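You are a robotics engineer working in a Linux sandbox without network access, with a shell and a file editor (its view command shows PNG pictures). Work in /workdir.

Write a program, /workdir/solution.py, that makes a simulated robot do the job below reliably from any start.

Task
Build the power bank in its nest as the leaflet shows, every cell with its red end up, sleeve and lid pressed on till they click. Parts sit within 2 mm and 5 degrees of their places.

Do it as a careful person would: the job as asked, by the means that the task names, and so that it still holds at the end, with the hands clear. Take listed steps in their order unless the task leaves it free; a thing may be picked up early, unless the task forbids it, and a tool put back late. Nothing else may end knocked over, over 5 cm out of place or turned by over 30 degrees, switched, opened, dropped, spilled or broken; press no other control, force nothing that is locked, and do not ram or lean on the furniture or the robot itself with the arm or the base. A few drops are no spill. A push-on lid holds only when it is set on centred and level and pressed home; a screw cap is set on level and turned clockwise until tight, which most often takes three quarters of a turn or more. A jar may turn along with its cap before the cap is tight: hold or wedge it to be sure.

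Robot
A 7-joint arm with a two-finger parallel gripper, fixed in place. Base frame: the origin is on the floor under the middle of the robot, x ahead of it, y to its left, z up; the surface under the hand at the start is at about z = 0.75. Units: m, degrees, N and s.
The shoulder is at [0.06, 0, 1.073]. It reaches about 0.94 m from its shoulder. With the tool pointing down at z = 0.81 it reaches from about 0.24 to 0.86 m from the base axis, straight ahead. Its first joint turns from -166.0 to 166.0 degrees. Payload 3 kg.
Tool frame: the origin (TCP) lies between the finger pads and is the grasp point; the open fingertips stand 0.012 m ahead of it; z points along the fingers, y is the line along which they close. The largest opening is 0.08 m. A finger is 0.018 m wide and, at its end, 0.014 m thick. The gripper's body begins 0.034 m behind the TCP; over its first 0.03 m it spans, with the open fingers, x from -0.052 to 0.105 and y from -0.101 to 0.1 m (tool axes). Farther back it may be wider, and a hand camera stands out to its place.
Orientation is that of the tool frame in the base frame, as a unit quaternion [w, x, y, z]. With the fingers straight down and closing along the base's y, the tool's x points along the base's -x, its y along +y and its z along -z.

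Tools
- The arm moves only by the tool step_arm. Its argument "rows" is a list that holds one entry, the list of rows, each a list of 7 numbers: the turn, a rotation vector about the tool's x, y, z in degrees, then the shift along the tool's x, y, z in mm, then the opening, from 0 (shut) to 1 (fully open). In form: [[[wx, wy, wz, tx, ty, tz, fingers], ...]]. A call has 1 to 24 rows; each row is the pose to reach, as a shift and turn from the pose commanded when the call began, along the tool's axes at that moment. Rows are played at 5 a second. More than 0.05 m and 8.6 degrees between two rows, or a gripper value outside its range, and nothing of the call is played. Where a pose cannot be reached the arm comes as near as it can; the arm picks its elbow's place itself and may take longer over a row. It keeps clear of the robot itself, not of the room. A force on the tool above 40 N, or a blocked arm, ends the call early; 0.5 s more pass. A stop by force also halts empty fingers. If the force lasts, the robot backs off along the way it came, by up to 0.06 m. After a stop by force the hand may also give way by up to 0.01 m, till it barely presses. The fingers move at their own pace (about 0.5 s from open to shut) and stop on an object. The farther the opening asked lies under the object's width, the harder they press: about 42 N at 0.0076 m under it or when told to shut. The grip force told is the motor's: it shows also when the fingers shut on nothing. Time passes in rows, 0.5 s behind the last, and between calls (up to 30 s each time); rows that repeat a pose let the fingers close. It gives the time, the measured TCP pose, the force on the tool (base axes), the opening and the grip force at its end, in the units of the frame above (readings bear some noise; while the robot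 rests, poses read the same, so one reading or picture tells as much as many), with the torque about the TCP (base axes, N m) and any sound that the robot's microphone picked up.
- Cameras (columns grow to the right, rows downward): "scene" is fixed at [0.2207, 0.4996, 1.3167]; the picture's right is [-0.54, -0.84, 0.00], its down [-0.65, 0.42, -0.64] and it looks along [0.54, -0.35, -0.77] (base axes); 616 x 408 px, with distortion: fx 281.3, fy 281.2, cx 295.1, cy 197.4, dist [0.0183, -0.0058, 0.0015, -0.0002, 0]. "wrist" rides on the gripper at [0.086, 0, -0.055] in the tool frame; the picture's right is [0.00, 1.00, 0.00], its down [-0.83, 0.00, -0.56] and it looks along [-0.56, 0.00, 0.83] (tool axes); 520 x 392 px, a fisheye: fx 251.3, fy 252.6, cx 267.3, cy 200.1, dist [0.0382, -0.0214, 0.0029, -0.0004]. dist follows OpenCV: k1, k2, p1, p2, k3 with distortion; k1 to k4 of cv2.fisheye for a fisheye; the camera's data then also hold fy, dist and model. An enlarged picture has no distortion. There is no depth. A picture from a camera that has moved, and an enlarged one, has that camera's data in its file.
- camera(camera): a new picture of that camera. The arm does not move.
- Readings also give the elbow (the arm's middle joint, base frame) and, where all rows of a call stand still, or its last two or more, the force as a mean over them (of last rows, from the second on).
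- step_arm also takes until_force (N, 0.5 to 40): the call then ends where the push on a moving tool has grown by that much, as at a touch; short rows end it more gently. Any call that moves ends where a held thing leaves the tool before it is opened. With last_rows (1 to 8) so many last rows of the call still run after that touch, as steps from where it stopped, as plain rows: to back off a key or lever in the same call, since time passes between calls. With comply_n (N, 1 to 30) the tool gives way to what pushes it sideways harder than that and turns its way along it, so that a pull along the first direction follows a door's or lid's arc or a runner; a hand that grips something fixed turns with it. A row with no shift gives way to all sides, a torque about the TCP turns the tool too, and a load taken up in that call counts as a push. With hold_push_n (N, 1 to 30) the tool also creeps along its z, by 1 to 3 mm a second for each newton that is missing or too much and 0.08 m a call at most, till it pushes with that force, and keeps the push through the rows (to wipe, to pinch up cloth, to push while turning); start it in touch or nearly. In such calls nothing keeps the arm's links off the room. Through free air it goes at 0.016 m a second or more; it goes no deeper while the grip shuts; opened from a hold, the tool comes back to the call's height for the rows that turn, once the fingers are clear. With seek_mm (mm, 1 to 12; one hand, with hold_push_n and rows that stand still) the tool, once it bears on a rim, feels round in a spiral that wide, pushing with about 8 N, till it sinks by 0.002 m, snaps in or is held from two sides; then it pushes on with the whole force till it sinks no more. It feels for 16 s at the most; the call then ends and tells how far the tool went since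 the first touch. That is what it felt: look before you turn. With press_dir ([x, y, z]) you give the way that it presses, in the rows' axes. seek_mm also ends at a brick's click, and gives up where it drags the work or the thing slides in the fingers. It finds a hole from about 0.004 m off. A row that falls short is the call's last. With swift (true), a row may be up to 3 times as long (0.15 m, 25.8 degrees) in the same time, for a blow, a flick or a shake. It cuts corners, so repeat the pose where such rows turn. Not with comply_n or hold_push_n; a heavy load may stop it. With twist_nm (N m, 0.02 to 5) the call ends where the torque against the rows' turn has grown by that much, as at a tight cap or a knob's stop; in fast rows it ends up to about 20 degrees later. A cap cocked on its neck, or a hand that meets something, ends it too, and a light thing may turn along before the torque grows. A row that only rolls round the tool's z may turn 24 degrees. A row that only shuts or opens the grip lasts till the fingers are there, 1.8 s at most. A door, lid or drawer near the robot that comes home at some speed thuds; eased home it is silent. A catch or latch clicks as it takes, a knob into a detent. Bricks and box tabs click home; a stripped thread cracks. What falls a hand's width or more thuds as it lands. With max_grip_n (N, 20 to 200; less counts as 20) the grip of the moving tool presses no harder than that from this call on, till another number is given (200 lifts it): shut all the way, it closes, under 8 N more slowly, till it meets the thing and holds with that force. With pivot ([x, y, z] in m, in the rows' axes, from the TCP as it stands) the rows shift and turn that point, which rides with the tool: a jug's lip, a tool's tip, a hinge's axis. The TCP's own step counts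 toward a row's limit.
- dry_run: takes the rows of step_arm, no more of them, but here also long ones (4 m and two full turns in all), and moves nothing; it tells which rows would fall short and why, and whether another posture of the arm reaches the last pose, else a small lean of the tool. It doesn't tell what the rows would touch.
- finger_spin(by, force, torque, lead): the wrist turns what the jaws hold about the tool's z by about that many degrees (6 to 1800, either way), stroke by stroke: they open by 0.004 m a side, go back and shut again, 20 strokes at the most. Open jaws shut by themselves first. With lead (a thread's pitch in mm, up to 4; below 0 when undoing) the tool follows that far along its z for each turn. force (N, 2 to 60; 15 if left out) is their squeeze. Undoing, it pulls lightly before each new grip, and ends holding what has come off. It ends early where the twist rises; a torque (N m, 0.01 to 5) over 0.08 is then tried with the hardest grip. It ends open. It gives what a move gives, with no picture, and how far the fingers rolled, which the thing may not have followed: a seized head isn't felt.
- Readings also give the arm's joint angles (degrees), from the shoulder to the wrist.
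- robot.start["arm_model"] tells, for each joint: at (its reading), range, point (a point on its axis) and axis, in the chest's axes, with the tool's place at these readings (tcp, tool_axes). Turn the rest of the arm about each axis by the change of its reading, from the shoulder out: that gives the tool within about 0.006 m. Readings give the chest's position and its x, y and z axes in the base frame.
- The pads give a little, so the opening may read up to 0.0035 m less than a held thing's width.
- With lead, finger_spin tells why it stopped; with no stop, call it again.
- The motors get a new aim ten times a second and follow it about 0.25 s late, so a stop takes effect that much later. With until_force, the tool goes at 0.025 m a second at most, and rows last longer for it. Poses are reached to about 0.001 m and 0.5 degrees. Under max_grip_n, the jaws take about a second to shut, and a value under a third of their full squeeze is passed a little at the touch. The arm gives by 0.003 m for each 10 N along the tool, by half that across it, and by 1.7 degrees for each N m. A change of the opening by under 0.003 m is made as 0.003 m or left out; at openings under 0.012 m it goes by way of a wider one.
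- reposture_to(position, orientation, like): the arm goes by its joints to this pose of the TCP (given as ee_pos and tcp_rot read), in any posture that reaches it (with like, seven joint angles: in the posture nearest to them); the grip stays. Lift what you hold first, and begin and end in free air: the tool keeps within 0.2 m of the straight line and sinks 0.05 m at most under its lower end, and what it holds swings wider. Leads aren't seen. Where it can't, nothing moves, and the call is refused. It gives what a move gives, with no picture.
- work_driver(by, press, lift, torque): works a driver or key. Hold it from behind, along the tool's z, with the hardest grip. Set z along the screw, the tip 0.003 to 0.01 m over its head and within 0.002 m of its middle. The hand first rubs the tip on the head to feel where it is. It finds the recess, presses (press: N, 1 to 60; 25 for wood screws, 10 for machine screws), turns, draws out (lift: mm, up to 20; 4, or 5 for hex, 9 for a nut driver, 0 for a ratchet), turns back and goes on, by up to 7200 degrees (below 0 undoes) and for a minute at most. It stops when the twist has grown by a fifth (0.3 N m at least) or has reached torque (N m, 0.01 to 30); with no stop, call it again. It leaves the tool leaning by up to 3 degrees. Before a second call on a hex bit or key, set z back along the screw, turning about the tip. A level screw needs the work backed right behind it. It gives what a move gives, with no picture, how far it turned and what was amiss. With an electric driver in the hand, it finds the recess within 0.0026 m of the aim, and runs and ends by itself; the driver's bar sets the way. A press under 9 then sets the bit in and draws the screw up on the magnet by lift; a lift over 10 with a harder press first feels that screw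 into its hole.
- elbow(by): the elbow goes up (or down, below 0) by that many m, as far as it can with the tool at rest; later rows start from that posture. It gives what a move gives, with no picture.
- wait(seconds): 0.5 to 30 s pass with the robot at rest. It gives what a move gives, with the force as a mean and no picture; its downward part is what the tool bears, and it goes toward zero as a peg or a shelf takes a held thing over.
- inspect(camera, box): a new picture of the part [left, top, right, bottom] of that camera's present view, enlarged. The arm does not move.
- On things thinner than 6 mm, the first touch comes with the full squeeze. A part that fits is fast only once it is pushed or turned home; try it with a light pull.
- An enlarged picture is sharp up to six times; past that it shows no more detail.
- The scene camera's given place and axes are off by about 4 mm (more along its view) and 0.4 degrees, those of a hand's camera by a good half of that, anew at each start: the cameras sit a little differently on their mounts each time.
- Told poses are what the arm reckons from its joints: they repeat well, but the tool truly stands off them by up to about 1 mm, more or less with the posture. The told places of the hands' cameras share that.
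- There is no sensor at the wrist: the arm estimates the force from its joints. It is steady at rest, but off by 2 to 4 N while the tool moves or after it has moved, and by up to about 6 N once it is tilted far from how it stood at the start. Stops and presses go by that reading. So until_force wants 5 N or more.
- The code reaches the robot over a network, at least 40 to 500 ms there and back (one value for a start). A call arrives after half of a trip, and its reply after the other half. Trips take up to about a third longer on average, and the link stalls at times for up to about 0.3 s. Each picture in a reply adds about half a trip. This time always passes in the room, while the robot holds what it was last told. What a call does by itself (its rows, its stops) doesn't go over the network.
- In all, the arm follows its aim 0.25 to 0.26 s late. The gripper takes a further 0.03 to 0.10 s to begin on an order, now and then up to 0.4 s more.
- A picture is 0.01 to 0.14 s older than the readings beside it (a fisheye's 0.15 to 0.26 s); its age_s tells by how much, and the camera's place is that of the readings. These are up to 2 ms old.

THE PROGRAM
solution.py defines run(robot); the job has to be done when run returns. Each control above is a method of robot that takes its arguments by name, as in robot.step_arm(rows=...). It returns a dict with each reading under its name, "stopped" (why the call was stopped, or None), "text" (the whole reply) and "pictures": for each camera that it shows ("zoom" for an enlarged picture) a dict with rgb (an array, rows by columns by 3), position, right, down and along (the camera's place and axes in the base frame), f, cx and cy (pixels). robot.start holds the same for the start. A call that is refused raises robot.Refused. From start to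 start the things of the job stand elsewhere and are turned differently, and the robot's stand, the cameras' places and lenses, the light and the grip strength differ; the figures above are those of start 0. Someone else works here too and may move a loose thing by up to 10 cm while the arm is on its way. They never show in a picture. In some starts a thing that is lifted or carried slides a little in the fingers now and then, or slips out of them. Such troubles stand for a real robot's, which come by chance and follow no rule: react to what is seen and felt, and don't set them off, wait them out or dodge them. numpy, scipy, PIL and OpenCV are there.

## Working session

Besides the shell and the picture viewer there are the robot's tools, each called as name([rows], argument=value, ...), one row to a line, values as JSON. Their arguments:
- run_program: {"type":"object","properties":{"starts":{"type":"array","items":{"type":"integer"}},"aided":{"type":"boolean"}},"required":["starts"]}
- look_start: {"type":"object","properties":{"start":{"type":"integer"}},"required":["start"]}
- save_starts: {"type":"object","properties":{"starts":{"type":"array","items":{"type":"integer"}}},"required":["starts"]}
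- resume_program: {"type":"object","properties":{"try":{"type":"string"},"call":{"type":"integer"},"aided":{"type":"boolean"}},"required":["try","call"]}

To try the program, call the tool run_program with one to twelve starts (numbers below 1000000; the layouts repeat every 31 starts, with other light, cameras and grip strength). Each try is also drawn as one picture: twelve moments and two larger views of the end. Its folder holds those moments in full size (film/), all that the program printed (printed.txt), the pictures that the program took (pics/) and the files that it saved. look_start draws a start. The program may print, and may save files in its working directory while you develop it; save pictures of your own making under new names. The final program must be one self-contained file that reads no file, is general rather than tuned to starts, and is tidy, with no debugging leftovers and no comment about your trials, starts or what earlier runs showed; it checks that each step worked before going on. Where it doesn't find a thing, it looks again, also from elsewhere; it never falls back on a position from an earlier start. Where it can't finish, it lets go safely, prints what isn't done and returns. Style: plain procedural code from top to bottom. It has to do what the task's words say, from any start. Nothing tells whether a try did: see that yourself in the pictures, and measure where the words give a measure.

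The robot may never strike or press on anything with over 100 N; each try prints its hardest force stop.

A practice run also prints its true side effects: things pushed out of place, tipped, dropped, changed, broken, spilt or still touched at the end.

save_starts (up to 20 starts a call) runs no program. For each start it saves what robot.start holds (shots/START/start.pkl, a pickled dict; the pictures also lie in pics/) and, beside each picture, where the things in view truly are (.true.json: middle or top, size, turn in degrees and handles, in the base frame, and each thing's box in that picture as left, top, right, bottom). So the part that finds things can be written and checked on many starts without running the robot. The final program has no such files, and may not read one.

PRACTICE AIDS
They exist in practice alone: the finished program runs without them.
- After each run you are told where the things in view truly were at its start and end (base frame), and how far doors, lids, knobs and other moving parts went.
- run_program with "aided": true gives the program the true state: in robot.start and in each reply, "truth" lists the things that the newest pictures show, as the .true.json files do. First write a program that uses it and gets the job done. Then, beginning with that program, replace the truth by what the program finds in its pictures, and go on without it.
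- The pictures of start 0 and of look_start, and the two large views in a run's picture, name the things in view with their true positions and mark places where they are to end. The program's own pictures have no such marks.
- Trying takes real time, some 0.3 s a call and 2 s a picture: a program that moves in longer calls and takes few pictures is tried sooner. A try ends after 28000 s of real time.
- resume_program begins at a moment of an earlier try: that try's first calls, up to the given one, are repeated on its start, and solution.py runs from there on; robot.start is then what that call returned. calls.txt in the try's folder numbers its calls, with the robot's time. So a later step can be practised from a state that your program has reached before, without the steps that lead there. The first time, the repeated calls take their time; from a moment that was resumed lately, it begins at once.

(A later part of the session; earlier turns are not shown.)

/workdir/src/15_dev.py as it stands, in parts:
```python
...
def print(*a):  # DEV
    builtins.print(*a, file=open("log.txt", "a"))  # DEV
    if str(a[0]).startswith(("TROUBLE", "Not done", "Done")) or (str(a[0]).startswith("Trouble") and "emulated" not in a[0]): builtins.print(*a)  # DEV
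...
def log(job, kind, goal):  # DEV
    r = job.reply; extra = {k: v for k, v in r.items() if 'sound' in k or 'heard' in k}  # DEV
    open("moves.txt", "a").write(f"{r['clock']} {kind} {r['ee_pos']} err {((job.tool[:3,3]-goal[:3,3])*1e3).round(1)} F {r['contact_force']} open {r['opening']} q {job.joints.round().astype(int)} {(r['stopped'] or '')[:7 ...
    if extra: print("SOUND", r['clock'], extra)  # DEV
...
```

```bash
cd /workdir; for r in runs/01[245]_*; do echo "$r troubles $(grep -c '===== trouble' $r/log.txt) gone: $(grep '^gone' $r/log.txt | tr '\n' ' ')"; done; for s in 201 202 203 209; do grep -h "^found\|is not where\|^gone\|^===== [a-z]* " runs/015_start$s/log.txt | tr '\n' ';' | sed 's/===== //g' | cut -c1-900; echo; done
```

```text
runs/012_start100 troubles 7 gone: 
runs/012_start103 troubles 8 gone: 
runs/012_start118 troubles 8 gone: 
runs/012_start121 troubles 7 gone: 
runs/012_start123 troubles 8 gone: 
runs/012_start94 troubles 12 gone: 
runs/012_start96 troubles 14 gone: 
runs/012_start98 troubles 8 gone: 
runs/014_start129 troubles 16 gone: 
runs/014_start148 troubles 12 gone: 
runs/015_start200 troubles 4 gone: 
runs/015_start201 troubles 1 gone: 
runs/015_start202 troubles 1 gone: 
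runs/015_start203 troubles 1 gone: 
runs/015_start204 troubles 1 gone: 
runs/015_start205 troubles 0 gone: 
runs/015_start206 troubles 6 gone: 
runs/015_start207 troubles 0 gone: 
runs/015_start208 troubles 1 gone: 
runs/015_start209 troubles 1 gone: gone sleeve 
runs/015_start210 troubles 5 gone: 
runs/015_start211 troubles 2 gone: 
found sleeve [0.577 0.097 0.777] [ 0.997 -0.074  0.009];plate 101.1;spacer 157.0;cell 209.1;cell 311.2;cell 405.6;cell 513.0;cell 602.9;cell 688.6;cap 790.5;board 837.6;sleeve 889.3;lid 1010.5;Trouble: the lid is not where it was.;trouble 1015.3;found lid [0.682 0.064 0.758] [0.002 0.    1.   ];lid 1056.0;

found sleeve [0.609 0.148 0.778] [-0.989 -0.149 -0.   ];plate 100.4;spacer 155.5;cell 196.4;cell 296.3;cell 383.4;cell 487.2;cell 578.9;cell 668.8;cap 781.1;Trouble: the cap is not where it was.;trouble 786.8;found cap [0.805 0.029 0.756] [0.    0.004 1.   ];cap 828.4;board 881.1;sleeve 928.7;lid 1053.7;

found sleeve [0.608 0.147 0.777] [-0.994 -0.111 -0.001];plate 96.4;spacer 144.7;cell 193.5;cell 286.9;cell 368.8;cell 465.1;cell 551.2;cell 630.8;cap 727.0;board 774.2;sleeve 817.5;Trouble: the sleeve is not where it was.;trouble 828.3;found sleeve [0.576 0.08  0.777] [-0.997 -0.073 -0.001];sleeve 868.9;lid 1019.4;

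found sleeve [0.54  0.275 0.777] [-0.702 -0.712  0.002];plate 89.5;spacer 134.4;cell 178.2;trouble 234.7;gone sleeve;found cell [0.509 0.375 0.763] [-1.    -0.003 -0.004];found sleeve [0.484 0.29  0.777] [-0.706 -0.709 -0.   ];cell 300.4;cell 407.1;cell 518.7;cell 609.5;cell 689.4;cell 767.7;cap 858.3;board 899.3;sleeve 935.3;lid 1048.7;
```

```bash
cd /workdir; cat > dev/slips.py <<'E'
import glob,re,sys,numpy as np
for R in sorted(sum([glob.glob(f'/workdir/runs/{p}*') for p in sys.argv[1:]],[])):
    try: L=open(R+'/log.txt').read().split('\n');M=open(R+'/moves.txt').read().split('\n')
    except Exception: continue
    for i,l in enumerate(L):
        m=re.match(r'Trouble: the (\w+) slipped out of the fingers\.',l)
        if not m: continue
        t=float(L[i+1].split()[-1]) if L[i+1].startswith('=====') else None
        k=max(j for j,x in enumerate(M) if x and float(x.split()[0])<=t)
        pos=lambda x:np.array(eval(x[x.index('['):x.index(']')+1]))
        op=lambda x:float(x.split('open ')[1].split()[0])
        j=k-1
        while abs(op(M[j-1])-op(M[k-1]))<.002: j-=1
        mv=[x for x in L[:i] if x.startswith(('move','early'))][-1].split()[:3]
        f=next((x for x in L[i:] if x.startswith('found '+m[1])),'NOT FOUND')
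        print(R[-12:],' '.join(mv),M[k].split()[1],f'dt {t-float(M[j].split()[0]):.1f} way {np.linalg.norm(pos(M[k])-pos(M[j]))*1e3:.0f} z {pos(M[k])[2]-.75:.3f} at',pos(M[k])[:2].round(2),f[6:70])
E
python dev/slips.py 012 014 015
```

```text
012_start123 move spacer True move dt 2.0 way 30 z 0.053 at [0.69 0.01] spacer [0.689 0.004 0.76 ] [ 0.001 -0.003  1.   ]
/012_start94 move cell True move dt 2.0 way 30 z 0.049 at [0.52 0.43] cell [0.555 0.428 0.763] [-1.     0.    -0.012]
/012_start94 move cell True swing dt 7.8 way 139 z 0.103 at [0.58 0.4 ] UND
014_start148 move cell True carry dt 6.1 way 85 z 0.067 at [0.59 0.2 ] cell [0.566 0.109 0.76 ] [-0.832  0.555 -0.017]
014_start148 move cell False carry dt 6.4 way 104 z 0.042 at [0.56 0.21] cell [0.561 0.185 0.759] [-0.98   0.198  0.011]
014_start148 move cell True carry dt 7.1 way 100 z 0.042 at [0.61 0.28] cell [0.614 0.248 0.762] [-0.818  0.561  0.126]
014_start148 move sleeve True carry dt 4.9 way 65 z 0.127 at [0.75 0.08] sleeve [0.721 0.013 0.777] [-0.395 -0.919  0.001]
015_start204 move cell True carry dt 5.6 way 70 z 0.073 at [0.59 0.07] cell [0.646 0.132 0.76 ] [0.429 0.903 0.01 ]
015_start206 move plate True carry dt 4.8 way 93 z 0.042 at [0.65 0.36] plate [0.652 0.372 0.754] [-0.002  0.101  0.995]
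015_start206 move plate True carry dt 3.5 way 41 z 0.045 at [0.66 0.34] plate [0.652 0.371 0.754] [-0.002  0.1    0.995]
015_start206 move cell False move dt 16.0 way 28 z 0.041 at [0.51 0.33] cell [0.497 0.299 0.759] [-1.     0.     0.005]
015_start206 move cell True move dt 1.6 way 25 z 0.044 at [0.48 0.46] cell [0.509 0.46  0.763] [-1.    -0.014  0.001]
015_start206 move sleeve True carry dt 5.4 way 109 z 0.159 at [0.69 0.19] sleeve [0.693 0.178 0.786] [0.003 0.    1.   ]
015_start210 early cap 6.9 move dt 1.7 way 29 z 0.045 at [0.83 0.34] cap [0.836 0.349 0.755] [ 0.    -0.002  1.   ]
015_start210 move cell True carry dt 8.3 way 106 z 0.046 at [0.62 0.19] cell [0.628 0.164 0.759] [-0.619  0.785  0.009]
015_start210 move cell True carry dt 3.7 way 35 z 0.050 at [0.54 0.28] cell [0.554 0.309 0.763] [-1.     0.006  0.002]
015_start210 move cell True carry dt 6.8 way 134 z 0.053 at [0.63 0.28] cell [0.66  0.25  0.759] [ 0.68   0.733 -0.002]
015_start211 move cell True move dt 1.8 way 31 z 0.050 at [0.61 0.06] cell [0.643 0.091 0.763] [-0.708 -0.706  0.003]
015_start211 move cell True carry dt 7.9 way 103 z 0.055 at [0.66 0.12] cell [0.673 0.13  0.762] [-0.397 -0.911  0.113]
```

```bash
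cd /workdir; ls; ls src dev; wc -l src/*.py; ls runs | tail -20
```

```text
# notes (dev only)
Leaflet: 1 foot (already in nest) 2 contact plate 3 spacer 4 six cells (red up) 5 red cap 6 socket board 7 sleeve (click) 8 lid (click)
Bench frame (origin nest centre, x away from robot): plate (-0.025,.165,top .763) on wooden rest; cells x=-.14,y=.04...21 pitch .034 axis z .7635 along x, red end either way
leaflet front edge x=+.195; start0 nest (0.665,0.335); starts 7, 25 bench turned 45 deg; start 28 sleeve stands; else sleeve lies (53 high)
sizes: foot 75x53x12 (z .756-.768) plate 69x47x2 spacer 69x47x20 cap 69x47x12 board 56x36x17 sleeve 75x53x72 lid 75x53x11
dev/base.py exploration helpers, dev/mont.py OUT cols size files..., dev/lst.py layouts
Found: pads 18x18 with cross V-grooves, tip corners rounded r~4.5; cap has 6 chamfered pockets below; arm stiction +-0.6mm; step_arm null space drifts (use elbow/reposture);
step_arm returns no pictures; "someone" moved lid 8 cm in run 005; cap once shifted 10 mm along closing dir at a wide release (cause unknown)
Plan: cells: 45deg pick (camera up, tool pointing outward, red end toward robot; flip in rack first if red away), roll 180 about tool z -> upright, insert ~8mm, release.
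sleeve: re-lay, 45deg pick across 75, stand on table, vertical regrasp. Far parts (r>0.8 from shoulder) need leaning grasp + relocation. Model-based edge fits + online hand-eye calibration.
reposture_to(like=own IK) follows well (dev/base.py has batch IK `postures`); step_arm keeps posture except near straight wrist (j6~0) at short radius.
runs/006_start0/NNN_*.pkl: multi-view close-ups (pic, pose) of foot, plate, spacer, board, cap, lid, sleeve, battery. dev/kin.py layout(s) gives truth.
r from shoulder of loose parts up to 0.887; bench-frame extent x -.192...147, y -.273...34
dims: hole pitch 22, hole d19 chamfer to 21.3; cap pocket 57x37 (60x40 at top); block 42x14; lid flange ~5 + plug 6, slot 43x15; nest plate ~124x99 (z .756), frame 90x68; rails 2mm
capture range of all chamfers ~ +-1.4mm; reading noise ~0.15mm/0.06deg per picture
Final program is built from src/*.py by dev/build.sh (concatenation)
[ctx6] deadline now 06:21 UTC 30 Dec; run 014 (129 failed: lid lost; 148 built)
[ctx6] rests check loosened; run 015 = dev build, unaided, no stress, starts 200-211
run 015: 12/12 built unaided (dev build; backup dev/src_ctx6_run015). todo: look at 200 (board fingers met x4), 209, nudges; tidy; final
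[ctx6] leaflet foot varies .14-.24 and +-11deg; hand body touched it in 200 -> find_leaflet added (job.leaflet in bench frame)
__pycache__
dev
pics
runs
shots
solution.py
src
start0
dev:
55_find_truth.py
C0.pkl
base.py
build.sh
cellsup.py
d1.txt
d2.txt
dims.py
e1.py
e2.py
e3.py
e4.py
e5.py
e6.py
e7.py
ed.py
kin.py
leaflets.pkl
lib.py
lint.py
lst.py
m1.txt
m2.txt
mock.py
mock.txt
mock2.txt
mont.py
rect.py
resume.py
s0.txt
s1.txt
s_old.txt
slips.py
src_ctx3
src_ctx4
src_ctx6_run015
t1.py
t10.py
t11.py
t12.py
t13.py
t14.py
t15.py
t16.py
t17.py
t18.py
t19.py
t2.py
t20.py
t21.py
t22.py
t23.py
t24.py
t25.py
t26.py
t27.py
t28.py
t29.py
t3.py
t30.py
t31.py
t32.py
t33.py
t33b.py
t4.py
t5.py
t6.py
t7.py
t8.py
t9.py
views.py

src:
10_head.py
15_dev.py
20_shapes.py
30_fit.py
40_arm.py
50_look.py
55_find.py
57_search.py
60_plan.py
70_handle.py
80_job.py
    71 src/10_head.py
    47 src/15_dev.py
   194 src/20_shapes.py
   206 src/30_fit.py
   247 src/40_arm.py
   109 src/50_look.py
   273 src/55_find.py
   174 src/57_search.py
   333 src/60_plan.py
   280 src/70_handle.py
   226 src/80_job.py
  2160 total
012_start123
012_start94
012_start96
012_start98
013_start125
013_start134
014_start129
014_start148
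015_start200
015_start201
015_start202
015_start203
015_start204
015_start205
015_start206
015_start207
015_start208
015_start209
015_start210
015_start211
```

```bash
cd /workdir; cat src/10_head.py src/15_dev.py src/20_shapes.py
```

```text
"""Builds the power bank in its nest: plate, spacer, six cells, cap, board, sleeve, lid.

Lengths are in metres unless they are multiplied by MM. A pose is a 4 x 4 matrix. A part's frame
lies in the middle of its underside, x along its long side and z up as it stands in the bank.
The bench frame lies on the bench under the nest, x toward the leaflet.
"""
from types import SimpleNamespace

import cv2
import numpy as np
from scipy import ndimage
from scipy.optimize import least_squares
from scipy.spatial.transform import Rotation

MM = 0.001
UP = np.array([0.0, 0.0, 1.0])


class Trouble(Exception):
    """A step did not work out; it may be tried again."""


# ---------------------------------------------------------------- poses

def pose_of(position=(0, 0, 0), rotation=np.eye(3)):
    pose = np.eye(4)
    pose[:3, :3], pose[:3, 3] = rotation, position
    return pose


def shift(x=0.0, y=0.0, z=0.0):
    return pose_of((x, y, z))


def turn(axis, degrees):
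    return pose_of(rotation=Rotation.from_euler(axis, degrees, degrees=True).as_matrix())


def inverse(pose):
    return np.linalg.inv(pose)


def apply(pose, points):
    return np.asarray(points) @ pose[:3, :3].T + pose[:3, 3]


def unit(vectors):
    return vectors / (np.linalg.norm(vectors, axis=-1, keepdims=True) + 1e-12)


def step_of(vector):
    """The pose of a shift and a rotation vector (radians)."""
    return pose_of(vector[:3], Rotation.from_rotvec(vector[3:]).as_matrix())


def vector_of(pose):
    return np.r_[pose[:3, 3], Rotation.from_matrix(pose[:3, :3]).as_rotvec()]


def heading(vector):
    return np.degrees(np.arctan2(vector[1], vector[0]))


def angle_between(a, b):
    return np.degrees(np.arccos(np.clip(unit(a) @ unit(b), -1, 1)))


def distance(a, b):
    return np.linalg.norm(a[:3, 3] - b[:3, 3])


import pickle, builtins  # DEV
def print(*a):  # DEV
    builtins.print(*a, file=open("log.txt", "a"))  # DEV
    if str(a[0]).startswith(("TROUBLE", "Not done", "Done")) or (str(a[0]).startswith("Trouble") and "emulated" not in a[0]): builtins.print(*a)  # DEV
np.set_printoptions(precision=3, suppress=True, linewidth=200)  # DEV
def log(job, kind, goal):  # DEV
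    r = job.reply; extra = {k: v for k, v in r.items() if 'sound' in k or 'heard' in k}  # DEV
    open("moves.txt", "a").write(f"{r['clock']} {kind} {r['ee_pos']} err {((job.tool[:3,3]-goal[:3,3])*1e3).round(1)} F {r['contact_force']} open {r['opening']} q {job.joints.round().astype(int)} {(r['stopped'] or '')[:70]} {extra or ''}\n")  # DEV
    if extra: print("SOUND", r['clock'], extra)  # DEV
def note(name, pose, support, before=None):  # DEV
    before = pose if before is None else before  # DEV
    print(f"  fit {name} {pose[:3,3].round(4).tolist()} d {((pose[:3,3]-before[:3,3])*1e3).round(1)} {np.degrees(vector_of(pose @ inverse(before))[3:]).round(1)} s {support:.2f}")  # DEV
def keep_view(job, picture, view):  # DEV
    job.count = getattr(job, "count", 0) + 1  # DEV
    state = {k: getattr(job, k, None) for k in ("held", "loose", "built", "correction", "mount", "nest", "bench", "opening", "tool", "leaflet")}  # DEV
    pickle.dump(dict(pic={**picture, "rgb": cv2.imencode(".jpg", picture["rgb"][..., ::-1], [cv2.IMWRITE_JPEG_QUALITY, 97, cv2.IMWRITE_JPEG_SAMPLING_FACTOR, cv2.IMWRITE_JPEG_SAMPLING_FACTOR_444])[1]}, state=state, clock=job.reply["clock"], truth=job.picture_truth), open(f"v{job.count:03d}.pkl", "wb"))  # DEV
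    job.seen = getattr(job, "seen", [])[-60:] + list(job.picture_truth or [])  # DEV
    open("log.txt", "a").write(f"  view {job.count} t={job.reply['clock']}\n")  # DEV
def checkpoint(job, name):  # DEV
    print("=====", name, job.reply["clock"])  # DEV
    state = {k: v for k, v in vars(job).items() if k not in ("robot", "reply")}; state["lens"] = SimpleNamespace(**{**vars(job.lens), "image": job.lens.image.astype(np.uint8) * 0})  # DEV
    pickle.dump(state, open(f"c{job.reply['clock']:06.1f}.pkl", "wb"))  # DEV
RESUME = None  # DEV
def compare(job):  # DEV
    things = {tuple(t["centre"]): t for t in job.seen}.values(); out = ""  # DEV
    for p in job.loose:  # DEV
        ts = [t for t in things if t["name"].endswith(p.name) and (p.name != "cell" or "battery" in t["name"])]  # DEV
        if ts:  # DEV
            t = min(ts, key=lambda t: np.linalg.norm(t["centre"] - middle_of(p))); axis = p.pose[:3, 0] if is_upright(p.pose) else np.cross(UP, p.pose[:3, 2])  # DEV
            out += f" {p.name[:3]} {np.linalg.norm((t['centre'] - middle_of(p))[:2]) * 1e3:.0f}/{(heading(axis) - t['yaw'] + 90) % (360 if p.name == 'sleeve' else 180) - 90:.0f}"  # DEV
    print("errors", out)  # DEV
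STRESS = 0  # DEV
def stress_now(job, chance):  # DEV
    if not hasattr(job, "rng"): job.rng, job.slips = np.random.default_rng(int(abs(job.nest[0, 3]) * 1e7) % 100000), {}  # DEV
    if not STRESS or not job.held or getattr(job, "stressing", 0) or job.slips.get(job.held.name, 0) >= (4 if job.held.name == "cell" else 1) or job.rng.random() > chance * STRESS: return False  # DEV
    job.slips[job.held.name] = job.slips.get(job.held.name, 0) + 1; job.stressing = 1; return True  # DEV
def stress_rows(job, rows, carrying):  # DEV
    if job.held and np.linalg.norm(rows[-1, 3:6]) > 4 and len(rows) > 3 and stress_now(job, 0.22 if carrying else 0.04):  # DEV
        k = job.rng.integers(0, len(rows) - 2); rows = rows[:k + 3].copy(); rows[k:, 6] = min(1, (job.held.width + 10 * MM) / FULL_OPENING)  # DEV
    return rows  # DEV
def stress_drop(job):  # DEV
    if not getattr(job, "stressing", 0): return  # DEV
    p = inverse(job.bench) @ job.tool @ job.held.pose; print("TROUBLE (stress)", job.held.name, (p[:3, 3] * 1e3).round(), "z", p[:3, 2].round(1), job.reply["clock"]); job.stressing = 0  # DEV
    held, job.held = job.held, None; job.fingers = min(FULL_OPENING, held.width + 10 * MM); move(job, raised(job.aim, 0.05), 20 * MM); lose(job, part_of(held.name, job.bench @ p)); set_fingers(job, 0)  # DEV
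    raise Trouble(f"the {held.name} slipped out of the fingers (emulated)")  # DEV
def keep_study(job, name, point, near, count):  # DEV
    pickle.dump(dict(name=name, point=point, near=near, views=list(range(job.count - count + 1, job.count + 1))), open(f"s{job.count:03d}.pkl", "wb"))  # DEV
# ---------------------------------------------------------------- shapes of the parts

def prism(length, width, radius, low, high, at=(0, 0), edges="top bottom sides"):
    """A rounded box in mm, with the edges of it that show in a picture."""
    return SimpleNamespace(half=np.array([length, width]) * MM / 2, radius=radius * MM, low=low * MM,
                           high=high * MM, at=np.array(at) * MM, edges=edges.split())


def block(length, width, low, high, at=(0, 0)):
    """A box in mm, as its middle and its half sizes."""
    return np.array([*at, (low + high) / 2]) * MM, np.array([length, width, high - low]) * MM / 2


def walls(length, width, thickness, low, high):
    return ([block(length, thickness, low, high, (0, side * (width - thickness) / 2)) for side in (-1, 1)]
            + [block(thickness, width, low, high, (side * (length - thickness) / 2, 0)) for side in (-1, 1)])


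HOLES = [(x, y) for x in (-22, 0, 22) for y in (-11, 11)]
CELL_RADIUS, CELL_LENGTH = 9.2 * MM, 65 * MM
RIM = 18 * MM

OUTLINES = {
    "nest": [prism(120.6, 96.4, 5, 0, 5.6, edges="top"), prism(90.6, 67.6, 4, 6, 11.6, edges="top"),
             prism(79.2, 57, 0, 6, 12, edges="top"), prism(75, 53, 3, 6, 17.6, edges="top"),
             prism(70.4, 48.3, 0, 9, 16.5, edges="top"),
             prism(8, 8, 4, 6, 7.8, (-53.5, 0), "top"), prism(8, 8, 4, 6, 7.8, (53.5, 0), "top")],
    "plate": [prism(69, 47, 3, 0, 1.5, edges="contour")] + [prism(12.2, 12.2, 6.1, 0, 1.9, at, "top") for at in HOLES],
    "spacer": ([prism(69, 47, 3, 0, 20)] + [prism(21.1, 21.1, 10.55, 0, 20, at, "top") for at in HOLES]
               + [prism(19, 19, 9.5, 0, 20, at, "under") for at in HOLES]),
    "cell": [prism(18.4, 18.4, 9.2, 0.2, 64.7), prism(18.4, 18.4, 9.2, 57.2, 64.7, edges="band")],
    "cap": [prism(69.1, 47.1, 3, 0, 12.2), prism(59.3, 39.2, 0, 0, 12.2, edges="top"),
            prism(8, 6, 0, 0, 9.6, (-20, 0), "top"), prism(8, 6, 0, 0, 9.6, (20, 0), "top")]
           + [prism(21.1, 21.1, 10.55, 0, 8, at, "under") for at in HOLES],
    "board": [prism(55.8, 36, 1.5, 0, 1.2, edges="contour"), prism(41.9, 14, 0.3, 1.2, 15.6),
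              prism(39.9, 12, 0, 0, 16.6, edges="top"), prism(5.3, 5.3, 2.65, 0, 17, edges="top")],
    "sleeve": [prism(75, 53, 3.7, 0, 72), prism(70.3, 48.2, 0, 1.1, 70.9, edges="top bottom")],
    "lid": [prism(74.9, 53, 4, 5.5, 11), prism(43.2, 16, 0, 0, 11, edges="top under"),
            prism(69, 47, 3, 0, 5.5, edges="under")],
}
BODIES = {
    "nest": ([block(120, 96, 0, 5.6)] + walls(90, 67, 5, 6, 11.6) + walls(74, 52, 1.8, 6, 16.5)
             + walls(75, 53, 1.2, 6, 17.6) + [block(70, 48, 6, 8.8)]),
    "plate": [block(69, 47, 0, 1.5)],
    "spacer": [block(69, 43, 0, 20), block(65, 47, 0, 20)],
    "cell": [block(17, 7, 0, 65), block(7, 17, 0, 65), block(13, 13, 0, 65)],
    "cap": [block(69, 43, 0, 9.5), block(65, 47, 0, 9.5)] + walls(67.5, 45.5, 4, 9.5, 12),
    "board": [block(56, 36, 0, 1.2), block(42, 14, 1.2, 15.6), block(40, 12, 15.6, 16.6)],
    "sleeve": ([block(72.6, 50.6, 1.4, 70.6)] + [block(68, 1.2, 0, 72, (0, y)) for y in (-25.9, 25.9)]
               + [block(1.2, 46, 0, 72, (x, 0)) for x in (-36.9, 36.9)]),
    "lid": [block(75, 47, 5, 11), block(69, 53, 5, 11), block(69, 47, 0, 5)],
}


def part_of(name, pose):
    return SimpleNamespace(name=name, pose=pose, moves=0)


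def middle_of(part):
    return apply(part.pose, BODIES[part.name][0][0])


def end_for_end(name, pose):
    """The pose of a part that fills the same place upside down."""
    return pose @ shift(z=height_of(name)) @ turn("y", 180)


def canonical(name, pose):
    """A cell looks the same however it is rolled; its y is taken to point as far up as it can."""
    return pose @ turn("z", heading(pose[2, :2]) - 90) if name == "cell" else pose


def height_of(name):
    return max(middle[2] + half[2] for middle, half in BODIES[name])


def boxes_of(name, pose):
    return [(pose @ shift(*middle), half) for middle, half in BODIES[name]]


def rim_pieces(shape):
    """Short pieces of a prism's outline: five points each, and the outward normals there."""
    along = np.linspace(-0.4, 0.4, 5)
    if shape.radius >= shape.half.min() - 1e-6:
        count = 12 if shape.radius > 8 * MM else 6
        angles = (np.arange(count)[:, None] + along) * 2 * np.pi / count
        normals = np.stack([np.cos(angles), np.sin(angles)], -1)
        return shape.at + shape.radius * normals, normals
    points, normals = [], []
    for normal in np.array([[1.0, 0], [-1, 0], [0, 1], [0, -1]]):
        tangent = normal[::-1]
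        reach = np.abs(tangent) @ shape.half - max(shape.radius, 0.7 * MM)
        count = max(1, round(reach / (3 * MM)))
        spots = ((np.arange(count)[:, None] + 0.5 + along) / count * 2 - 1) * reach
        points.append(shape.at + normal * shape.half + spots[..., None] * tangent)
        normals.append(np.broadcast_to(normal, points[-1].shape))
    return np.concatenate(points), np.concatenate(normals)


def edge_pieces(name, eye):
    """The pieces of a part's edges that face an eye; both are given in the part's frame."""
    pieces = []
    for shape in OUTLINES[name]:
        points, normals = rim_pieces(shape)
        facing = np.sum(normals[:, 2] * (eye[:2] - points[:, 2]), -1) > 0
        over, under = eye[2] > shape.high, eye[2] < shape.low
        kinds = {"top": [(shape.high, facing | over)], "bottom": [(shape.low, facing | under)],
                 "contour": [(shape.high, ~facing), (shape.low, facing | under)],
                 "band": [(shape.low, facing)], "under": [(shape.low, np.full(len(points), under))]}
        for height, keep in (ring for kind in shape.edges for ring in kinds.get(kind, [])):
            pieces.append(np.concatenate([points[keep], np.full((keep.sum(), 5, 1), height)], -1))
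        if "sides" in shape.edges:
            count = max(1, round((shape.high - shape.low) / (6 * MM)))
            heights = shape.low + (shape.high - shape.low) / count * (
                np.arange(count)[:, None] + np.linspace(0.15, 0.85, 5))
            for corner in np.array([[1, 1], [1, -1], [-1, 1], [-1, -1]]):
                middle = shape.at + corner * (shape.half - shape.radius)
                toward = eye[:2] - middle
                spread = np.arccos(min(1.0, shape.radius / np.linalg.norm(toward)))
                for angle in np.radians(heading(toward)) + np.array([-spread, spread]):
                    normal = np.array([np.cos(angle), np.sin(angle)])
                    if np.all(normal * corner > 0):
                        spot = np.broadcast_to(middle + shape.radius * normal, (count, 5, 2))
                        pieces.append(np.concatenate([spot, heights[..., None]], -1))
    return np.concatenate(pieces)


def crossings(points, rays, boxes, margin):
    """For each box, grown by a margin: how many rays from each point its line enters and leaves the box."""
    for pose, half in boxes:
        start, ray = (points - pose[:3, 3]) @ pose[:3, :3], rays @ pose[:3, :3] + 1e-12
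        size = np.maximum(half + margin, 1e-5)
        a, b = (-size - start) / ray, (size - start) / ray
        yield np.minimum(a, b).max(1), np.maximum(a, b).min(1)


def hidden(points, eye, boxes, margin=0.0):
    """Which points lie behind one of the boxes, seen from the eye."""
    result = np.zeros(len(points), bool)
    for enter, leave in crossings(points, eye - points, boxes, margin):
        result |= (enter < leave) & (leave > 0) & (enter < 1)
    return result


def rise_over(points, boxes, margin=0.0):
    """How far each point would have to rise to be over all the boxes; below 0 where it could sink."""
    rise = np.full(len(points), -1.0)
    for enter, leave in crossings(points, UP, boxes, margin):
        rise = np.where(enter < leave, np.maximum(rise, leave), rise)
    return rise


def gap_to(points, boxes):
    """How far each point is from the nearest box; below 0 inside one."""
    gaps = np.full(len(points), 1.0)
    for pose, half in boxes:
        out = np.abs((points - pose[:3, 3]) @ pose[:3, :3]) - half
        gaps = np.minimum(gaps, np.linalg.norm(np.maximum(out, 0), axis=1) + np.minimum(out.max(1), 0))
    return gaps


def hand_boxes(tool, opening):
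    side = opening / MM / 2
    parts = [block(64, 204, -100, -36)]
    for sign in (-1, 1):
        parts += [block(18, 14, -7, 12, (0, sign * (side + 7))), block(20, 18, -36, -7, (0, sign * (side + 17)))]
    return [(tool @ shift(*middle), half) for middle, half in parts]


def box_points(middle, half, spacing):
    """Points all over the faces of a box."""
    lines = [np.linspace(-h, h, 2 + int(2 * h / spacing)) for h in half]
    points = np.stack(np.meshgrid(*lines), -1).reshape(-1, 3)
    return middle + points[np.any(np.abs(points) > half - 1e-9, 1)]


def points_of(name):
    return np.concatenate([box_points(*body, 8 * MM) for body in BODIES[name]])


PALM_POINTS = np.concatenate([box_points(*body, 12 * MM) for body in (
    block(44, 202, -44, -34), block(84, 202, -110, -44, (-10, 0)), block(36, 44, -95, -44, (87, 0)),
    block(110, 110, -250, -110))])


def finger_points(opening):
    """Points round both fingers, whose ends have rounded corners."""
    outline = [(x * sign, z) for sign in (-1, 1) for x, z in ((0, 12), (4.5, 12), (7.7, 10.7), (9, 7.5), (9, 0), (9, -7))]
    points = [(x, y, z) for x, z in outline for y in (0, 7, 14)]
    points += [(x, y, z) for x in (-10, 10) for z, ys in ((-18, (14, 21)), (-26, (12, 26))) for y in ys]
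    points = np.array(points) * MM + [0, opening / 2, 0]
    return np.concatenate([points, points * [1, -1, 1]])
```

```bash
cd /workdir; cat src/40_arm.py src/50_look.py
```

```text
# ---------------------------------------------------------------- the arm

FULL_OPENING = 80 * MM
CARRYING_STEP = 11 * MM
ANY_REASON = [""]
DOWN = turn("y", 180)


def take_reading(job, reply):
    w, x, y, z = reply["tcp_rot"]
    job.reply = reply
    job.tool = pose_of(reply["ee_pos"], Rotation.from_quat([x, y, z, w]).as_matrix())
    job.joints = np.array(reply["joint angles"], float)
    job.opening = reply["opening"]
    job.clicks += any(word in str(reply.get("heard")) for word in ("snap", "click"))


def arm_frames(job, joints):
    """For rows of joint angles: the tool's places and axes, and the joints' places and axes."""
    model, chest = job.arm, job.chest
    rotation, offset = np.tile(np.eye(3), (len(joints), 1, 1)), np.zeros((len(joints), 3))
    places, axes = [], []
    for i in range(7):
        point, axis = chest + model["point"][i], unit(np.array(model["axis"][i], float))
        places.append(rotation @ point + offset)
        axes.append(rotation @ axis)
        cross, angle = np.cross(np.eye(3), axis), np.radians(joints[:, i] - model["at"][i])[:, None, None]
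        rotation = rotation @ (np.eye(3) + np.sin(angle) * cross + (1 - np.cos(angle)) * (cross @ cross))
        offset = places[-1] - rotation @ point
    return (rotation @ (chest + model["tcp"]) + offset, rotation @ np.array(model["tool_axes"]).T,
            np.stack(places, 1), np.stack(axes, 1))


def tool_poses(job, joints):
    tcp, rotation, _, _ = arm_frames(job, joints)
    return np.array([pose_of(*frame) for frame in zip(tcp, Rotation.from_matrix(rotation).as_matrix())])


def solve_joints(job, goal, joints, rounds):
    """Draws rows of joint angles to a tool pose, or each to its own, the third joint held.
    Gives them and which arrived."""
    low, high = np.array(job.arm["range"]).T
    for _ in range(rounds):
        tcp, rotation, places, axes = arm_frames(job, joints)
        twist = Rotation.from_matrix(goal[..., :3, :3] @ rotation.transpose(0, 2, 1)).as_rotvec()
        error = np.c_[goal[..., :3, 3] - tcp, 0.3 * twist]
        rates = np.concatenate([np.cross(axes, tcp[:, None] - places), 0.3 * axes], 2)
        rates[:, 2] = 0
        normal = rates.transpose(0, 2, 1) @ rates + 1e-4 * np.eye(6)
        change = np.degrees(rates @ np.linalg.solve(normal, error[..., None]))[..., 0]
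        joints = np.clip(joints + change / np.maximum(1, np.abs(change).max(1, keepdims=True) / 20), low, high)
    return joints, np.linalg.norm(error, axis=1) < 0.5 * MM


def within_reach(job, goal):
    return np.linalg.norm(apply(goal, [0, 0, -0.207]) - job.shoulder) < 0.805


def postures(job, goals):
    """Postures for the first of some tool poses from which the arm can go on through the others,
    the most comfortable first, and their costs."""
    if not all(within_reach(job, goal) for goal in goals):
        return np.zeros((0, 7)), np.zeros(0)
    low, high = np.array(job.arm["range"]).T
    bearing = heading(goals[0][:3, 3] - job.shoulder)
    seeds = np.array([[bearing - swivel, 40, swivel, 105, forearm, 35, roll] for swivel in (-30, -15, 0, 15, 30)
                      for forearm in (-100, 0, 100) for roll in (-160, -45, 70)], float)
    first, good = solve_joints(job, goals[0], seeds, 35)
    first = first[good]
    if len(first) == 0:
        return first, np.zeros(0)
    first = first[np.unique(np.round(first[:, [2, 4, 6]] / 5), axis=0, return_index=True)[1]]
    joints, costs = first, np.zeros(len(first))
    for goal in goals:
        joints, good = solve_joints(job, goal, joints, 10)
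        margin = np.minimum(joints - low, high - joints)
        margin[:, 3] -= 18
        cost = ((joints[:, 2] / 30)**2 + np.sum(np.maximum(0, 22 - margin)**2, 1) / 100
                + np.maximum(0, 22 - joints[:, 5]) / 8 + np.abs(joints - first).max(1) / 40)
        wrist_height = arm_frames(job, joints)[2][:, 4, 2] - job.bench[2, 3]
        costs = np.maximum(costs, np.where(good & (margin.min(1) > 2) & (wrist_height > 0.085), cost, np.inf))
    order = np.argsort(costs)[:np.isfinite(costs).sum()]
    return first[order], costs[order]


def lose(job, part):
    """Notes that a part is no longer known to be where it was."""
    job.loose = [other for other in job.loose if other is not part]
    job.last_seen[part.name] = part


def check_hold(job):
    if job.held and job.opening < job.held.width - 4 * MM:
        name = job.held.name
        lose(job, part_of(name, job.tool @ job.held.pose))
        job.held = None
        raise Trouble(f"the {name} slipped out of the fingers")


def poses_between(start, goal, step):
    way = vector_of(inverse(start) @ goal)
    count = int(max(1, np.ceil(np.linalg.norm(way[:3]) / step), np.ceil(np.degrees(np.linalg.norm(way[3:])) / 6)))
    return [start @ step_of(way * k / count) for k in range(1, count + 1)]


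def move(job, goal, step=40 * MM, guard=None, rest=0, may_stop=(), push=None, via=()):
    """Moves the tool straight to a pose, or via others, by at most step a row. With a guard (N) the move ends
    at a touch; with a push (N) the tool keeps bearing on what is ahead of it.
    Tells whether it was stopped; but for that touch a stop is trouble, unless may_stop names its reason."""
    options = {"until_force": guard} if guard else {"hold_push_n": push} if push else {}
    ends = [job.aim, *via, goal]
    poses = [pose for start, end in zip(ends, ends[1:]) for pose in poses_between(start, end, step)] + [goal] * rest
    while poses:
        played, poses = poses[:24], poses[24:]
        ways = [vector_of(inverse(job.aim) @ pose) for pose in played]
        rows = np.array([[*np.degrees(way[3:]), *way[:3] / MM, job.fingers / FULL_OPENING] for way in ways])
        rows = stress_rows(job, rows, len(via))  # DEV
        take_reading(job, job.robot.step_arm(rows=[rows.tolist()], **options))
        stopped = job.reply["stopped"]
        job.aim = job.tool if stopped or push else played[-1]
        job.aim = job.aim if stopped or push else played[len(rows) - 1]  # DEV
        log(job, "carry" if len(via) else "move", goal); stress_drop(job)  # DEV
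        check_hold(job)
        if stopped and any(reason in stopped for reason in ["force"] * bool(guard) + list(may_stop)):
            return True
        if stopped and (job.held or "left the tool" not in stopped):
            raise Trouble(f"the arm was stopped: {stopped}")
        if stopped:
            poses = poses_between(job.aim, goal, step) + [goal] * rest
    return False


def move_exactly(job, goal, tolerance=0.35 * MM, step=10 * MM):
    """Moves to a pose and makes up for what the joints' friction leaves over."""
    move(job, goal, step, rest=1)
    for _ in range(4):
        miss = inverse(job.tool) @ goal
        if np.linalg.norm(miss[:3, 3]) < tolerance:
            break
        move(job, job.aim @ step_of(0.8 * vector_of(miss)), rest=1)


def set_fingers(job, opening):
    job.fingers = float(np.clip(opening, 0, FULL_OPENING))
    move(job, job.aim, rest=2)


def raised(pose, height):
    return shift(z=height) @ pose


def moved_points(job, poses, joints):
    """For each of some tool poses and postures: points on the hand, on its load and under the wrist."""
    points = np.concatenate([PALM_POINTS[::2], finger_points(job.opening)])
    if job.held:
        points = np.concatenate([points, apply(job.held.pose, points_of(job.held.name))])
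    wrist = arm_frames(job, joints)[2][:, 4, None] + box_points(np.zeros(3), np.full(3, 0.062), 0.03)
    return np.concatenate([np.array([apply(pose, points) for pose in poses]), wrist], 1)


def path_is_clear(job, start, end, boxes):
    """Whether the hand and the wrist keep off the boxes from one posture to another."""
    joints = np.linspace(start, end, 3 + int(np.abs(end - start).max() / 2.5))
    points = moved_points(job, tool_poses(job, joints), joints).reshape(-1, 3)
    return gap_to(points[points[:, 2] < job.bench[2, 3] + 0.3], boxes).min(initial=1) > 7 * MM


def swing(job, goal, joints, depth=0):
    """Goes by the joints to a posture; in halves where the robot won't take it in one."""
    x, y, z, w = Rotation.from_matrix(goal[:3, :3]).as_quat().tolist()
    try:
        reply = job.robot.reposture_to(position=goal[:3, 3].tolist(), orientation=[w, x, y, z], like=joints.tolist())
    except job.robot.Refused as refusal:
        if depth == 2:
            raise Trouble(f"the arm can't get there: {refusal}")
        halfway = (job.joints + joints) / 2
        swing(job, tool_poses(job, halfway[None])[0], halfway, depth + 1)
        swing(job, goal, joints, depth + 1)
        return
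    take_reading(job, reply)
    job.aim = job.tool if reply["stopped"] else goal
    log(job, "swing", goal)  # DEV
    check_hold(job)
    if reply["stopped"]:
        raise Trouble(f"the arm was stopped: {reply['stopped']}")


def lifted(job, pose, joints, height):
    """A tool pose and its posture, raised to a height as far as the arm can."""
    (higher,), reached = solve_joints(job, raised(pose, max(0, height - pose[2, 3])), joints[None], 12)
    return (raised(pose, max(0, height - pose[2, 3])), higher) if reached[0] else (pose, joints)


def swing_clear(job, goal, joints, boxes):
    """Swings the empty hand to a pose, as low as the things on the bench allow. Tells whether it could."""
    start, first, end, last = job.aim, job.joints, goal, joints
    for height in min(start[2, 3], end[2, 3]) + np.array([0, 0.02, 0.04, 0.06, 0.09, 0.12, 0.16, 0.22]):
        (start, first), (end, last) = lifted(job, start, first, height), lifted(job, end, last, height)
        if path_is_clear(job, first, last, boxes):
            if distance(start, job.aim) > MM:
                move(job, start, 20 * MM)
            swing(job, end, last)
            if distance(end, goal) > MM:
                move(job, goal, 20 * MM)
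            return True
    return False


def low_way(job, goal, end, boxes, straightness):
    """Tool poses and postures on the way to a goal that keep the load just over the things on the bench,
    or None. The joints turn evenly, but for what it takes to straighten the way and to keep it low."""
    count = 3 + int(max(np.abs(end - job.joints).max() / 4, distance(job.aim, goal) / CARRYING_STEP))
    joints = np.linspace(job.joints, end, count)
    poses = tool_poses(job, joints)
    poses[:, :3, 3] += straightness * (np.linspace(job.aim[:3, 3], goal[:3, 3], count) - poses[:, :3, 3])
    points = moved_points(job, poses, solve_joints(job, poses, joints, 12)[0])
    rises = rise_over(points.reshape(-1, 3), boxes, 14 * MM).reshape(count, -1).max(1)
    rises[[0, -1]] = rises[[0, -1]].clip(0)
    apart = np.abs(np.arange(count)[:, None] - np.arange(count))
    poses[:, 2, 3] += np.max(rises - CARRYING_STEP * (apart - 1).clip(0), 1)
    joints, reached = solve_joints(job, poses, joints, 15)
    return (poses, joints) if reached.all() and np.abs(np.diff(joints, axis=0)).max() < 12 else None


def carry(job, goal, end, boxes):
    """Carries the load to a pose, slowly and low over the bench. Tells whether it could."""
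    way = low_way(job, goal, end, boxes, 1) or low_way(job, goal, end, boxes, 0.5) or low_way(job, goal, end, boxes, 0)
    if way:
        for stretch in np.array_split(np.arange(len(way[0])), 1 + len(way[0]) // 20):
            poses, joints = way[0][stretch], way[1][stretch[-1]]
            short = move(job, poses[-1], CARRYING_STEP + 2 * MM, may_stop=["out of reach"], via=poses[:-1])
            if short or np.abs(job.joints - joints).max() > 10:
                swing(job, poses[-1], joints)
        if distance(job.aim, goal) > MM:
            move(job, goal, 8 * MM)
    return bool(way)


def travel(job, goal, onward=()):
    """Takes the tool to a pose, in a posture that suits the poses that follow."""
    choices, costs = postures(job, [goal, *onward])
    order = np.argsort(costs + np.abs(choices - job.joints).max(1) / 150)
    boxes = obstacles(job)
    if not any((carry if job.held else swing_clear)(job, goal, joints, boxes) for joints in choices[order[:6]]):
        raise Trouble("no clear way for the arm")


# ---------------------------------------------------------------- looking with the wrist camera

def camera_now(job):
    """The wrist camera as it stands now, without a picture."""
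    return SimpleNamespace(**{**vars(job.lens), "pose": job.tool @ job.mount @ job.correction})


def look(job, points=None):
    """Takes a picture, enlarged round some points if they are given."""
    take_reading(job, job.robot.wait(seconds=0.5))
    check_hold(job)
    if points is None:
        reply = job.robot.camera(camera="wrist")
    else:
        pixels = project(camera_now(job), points)
        size = np.array(job.lens.image.shape[1::-1])
        half = np.maximum((pixels.max(0) - pixels.min(0)) / 2 + 6, 45)
        middle = np.clip((pixels.max(0) + pixels.min(0)) / 2, 30, size - 30)
        box = np.r_[np.maximum(middle - half, 0), np.minimum(middle + half, size)]
        reply = job.robot.inspect(camera="wrist", box=[int(v) for v in box])
    picture = reply["pictures"]["wrist" if points is None else "zoom"]
    job.picture_truth = reply.get("truth")  # DEV
    view = view_of(picture, job.correction)
    job.mounts.append(vector_of(inverse(job.mount) @ inverse(job.tool) @ view.told))
    view.tool = view.told @ inverse(job.mount)
    view.boxes = hand_boxes(view.tool, job.opening)
    keep_view(job, picture, view)  # DEV
    return view


def corners_of(name, pose, margin=6 * MM):
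    signs = np.array([[a, b, c] for a in (-1, 1) for b in (-1, 1) for c in (-1, 1)])
    return apply(pose, np.concatenate([middle + signs * (half + margin) for middle, half in BODIES[name]]))


def viewpoint(job, point, bearing, lean, away):
    """The tool's pose that has a point in the middle of the picture. The fingers lean toward the bearing."""
    tool = turn("z", bearing) @ turn("y", -lean) @ DOWN
    return shift(*(point - apply(tool @ job.mount, [0, 0, away]))) @ tool


def go_if_able(job, target):
    """Takes the tool to a pose if there is room for the hand and the arm reaches it. Tells whether it did."""
    if not hand_fits(job, target, job.opening, obstacles(job), 12 * MM) or not len(postures(job, [target])[0]):
        return False
    travel(job, target)
    return True


def go_to_look(job, point, bearing, lean, away):
    return go_if_able(job, viewpoint(job, point, bearing, lean, away))


def solve_camera(job, views, spread, height, doubt):
    """Fits the nest in each picture, and then both its pose and how the camera sits on the hand.
    The bench's height is known to within the doubt."""
    sightings = []
    for view in views:
        view.pose = view.told @ job.correction
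        pose, support = fit_part([view], "nest", job.nest, spread, loose=np.array([2, 2, 2, 2, 2, 1]))
        note("nest", pose, support, job.nest)  # DEV
        if support > 0.6:
            sightings.append((view, project(view, corners_of("nest", pose, 0)), support**2))
    if len(sightings) < 3:
        raise Trouble("the nest was not seen well enough")

    def misfit(x):
        nest = shift(*x[6:9]) @ job.nest @ turn("z", x[9])
        misses = [x[:3] / (6 * MM), x[3:6] / 0.012, [(nest[2, 3] - height) / doubt]]
        for view, pixels, weight in sightings:
            view.pose = view.told @ step_of(x[:6])
            misses.append((project(view, corners_of("nest", nest, 0)) - pixels).ravel() * weight / np.sqrt(len(pixels)))
        return np.concatenate(misses)

    x = least_squares(misfit, np.zeros(10), x_scale="jac").x
    job.correction, job.nest = step_of(x[:6]), shift(*x[6:9]) @ job.nest @ turn("z", x[9])
    print("calib", x[:3] * 1e3, np.degrees(x[3:6]), job.nest[:3, 3], np.std(misfit(x)[7:]) * 8)  # DEV


def calibrate(job):
    """Looks at the nest from several sides and feels its height, to learn how the camera sits on the hand."""
    bearing = heading(job.nest[:3, 3] - job.shoulder)
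    viewpoints = (0, 0, 0.24), (-65, 0, 0.17), (10, -25, 0.17), (90, 0, 0.17), (170, 0, 0.17), (110, 25, 0.18)
    views = [look(job, corners_of("nest", job.nest, 9 * MM)) for turned, lean, away in viewpoints
             if go_to_look(job, apply(job.nest, [0, 0, 10 * MM]), bearing + turned, lean, away)]
    solve_camera(job, views, [8, 8, 8, 0, 0, 3], job.nest[2, 3], 0.5 * MM)
    height = touch_rim(job, bearing)
    for spread in ([3, 3, 3, 0, 0, 1], [1.5, 1.5, 1.5, 0, 0, 0.5]):
        solve_camera(job, views, spread, height, 0.05 * MM)
    job.mount = job.mount @ step_of(np.mean(job.mounts, 0))
    for part in job.loose:
        part.pose = raised(part.pose, job.nest[2, 3] - job.bench[2, 3])
    job.bench = job.nest @ turn("z", -90)


def touch_rim(job, bearing):
    """Sets the fingertips lightly on the foot's rim and gives the height of the bench."""
    over = min((job.nest @ turn("z", flip) @ shift(z=RIM + 12 * MM) @ DOWN for flip in (0, 180)),
               key=lambda pose: abs((heading(-pose[:3, 0]) - bearing - 45 + 180) % 360 - 180))
    job.fingers = 38 * MM
    travel(job, raised(over, 30 * MM), [over])
    move(job, raised(over, 7 * MM), 10 * MM)
    if not move(job, raised(over, -9 * MM), 0.8 * MM, guard=6):
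        raise Trouble("the foot's rim was not felt")
    height = job.tool[2, 3] - 12 * MM - RIM
    move(job, raised(over, 40 * MM), 15 * MM)
    return height
```

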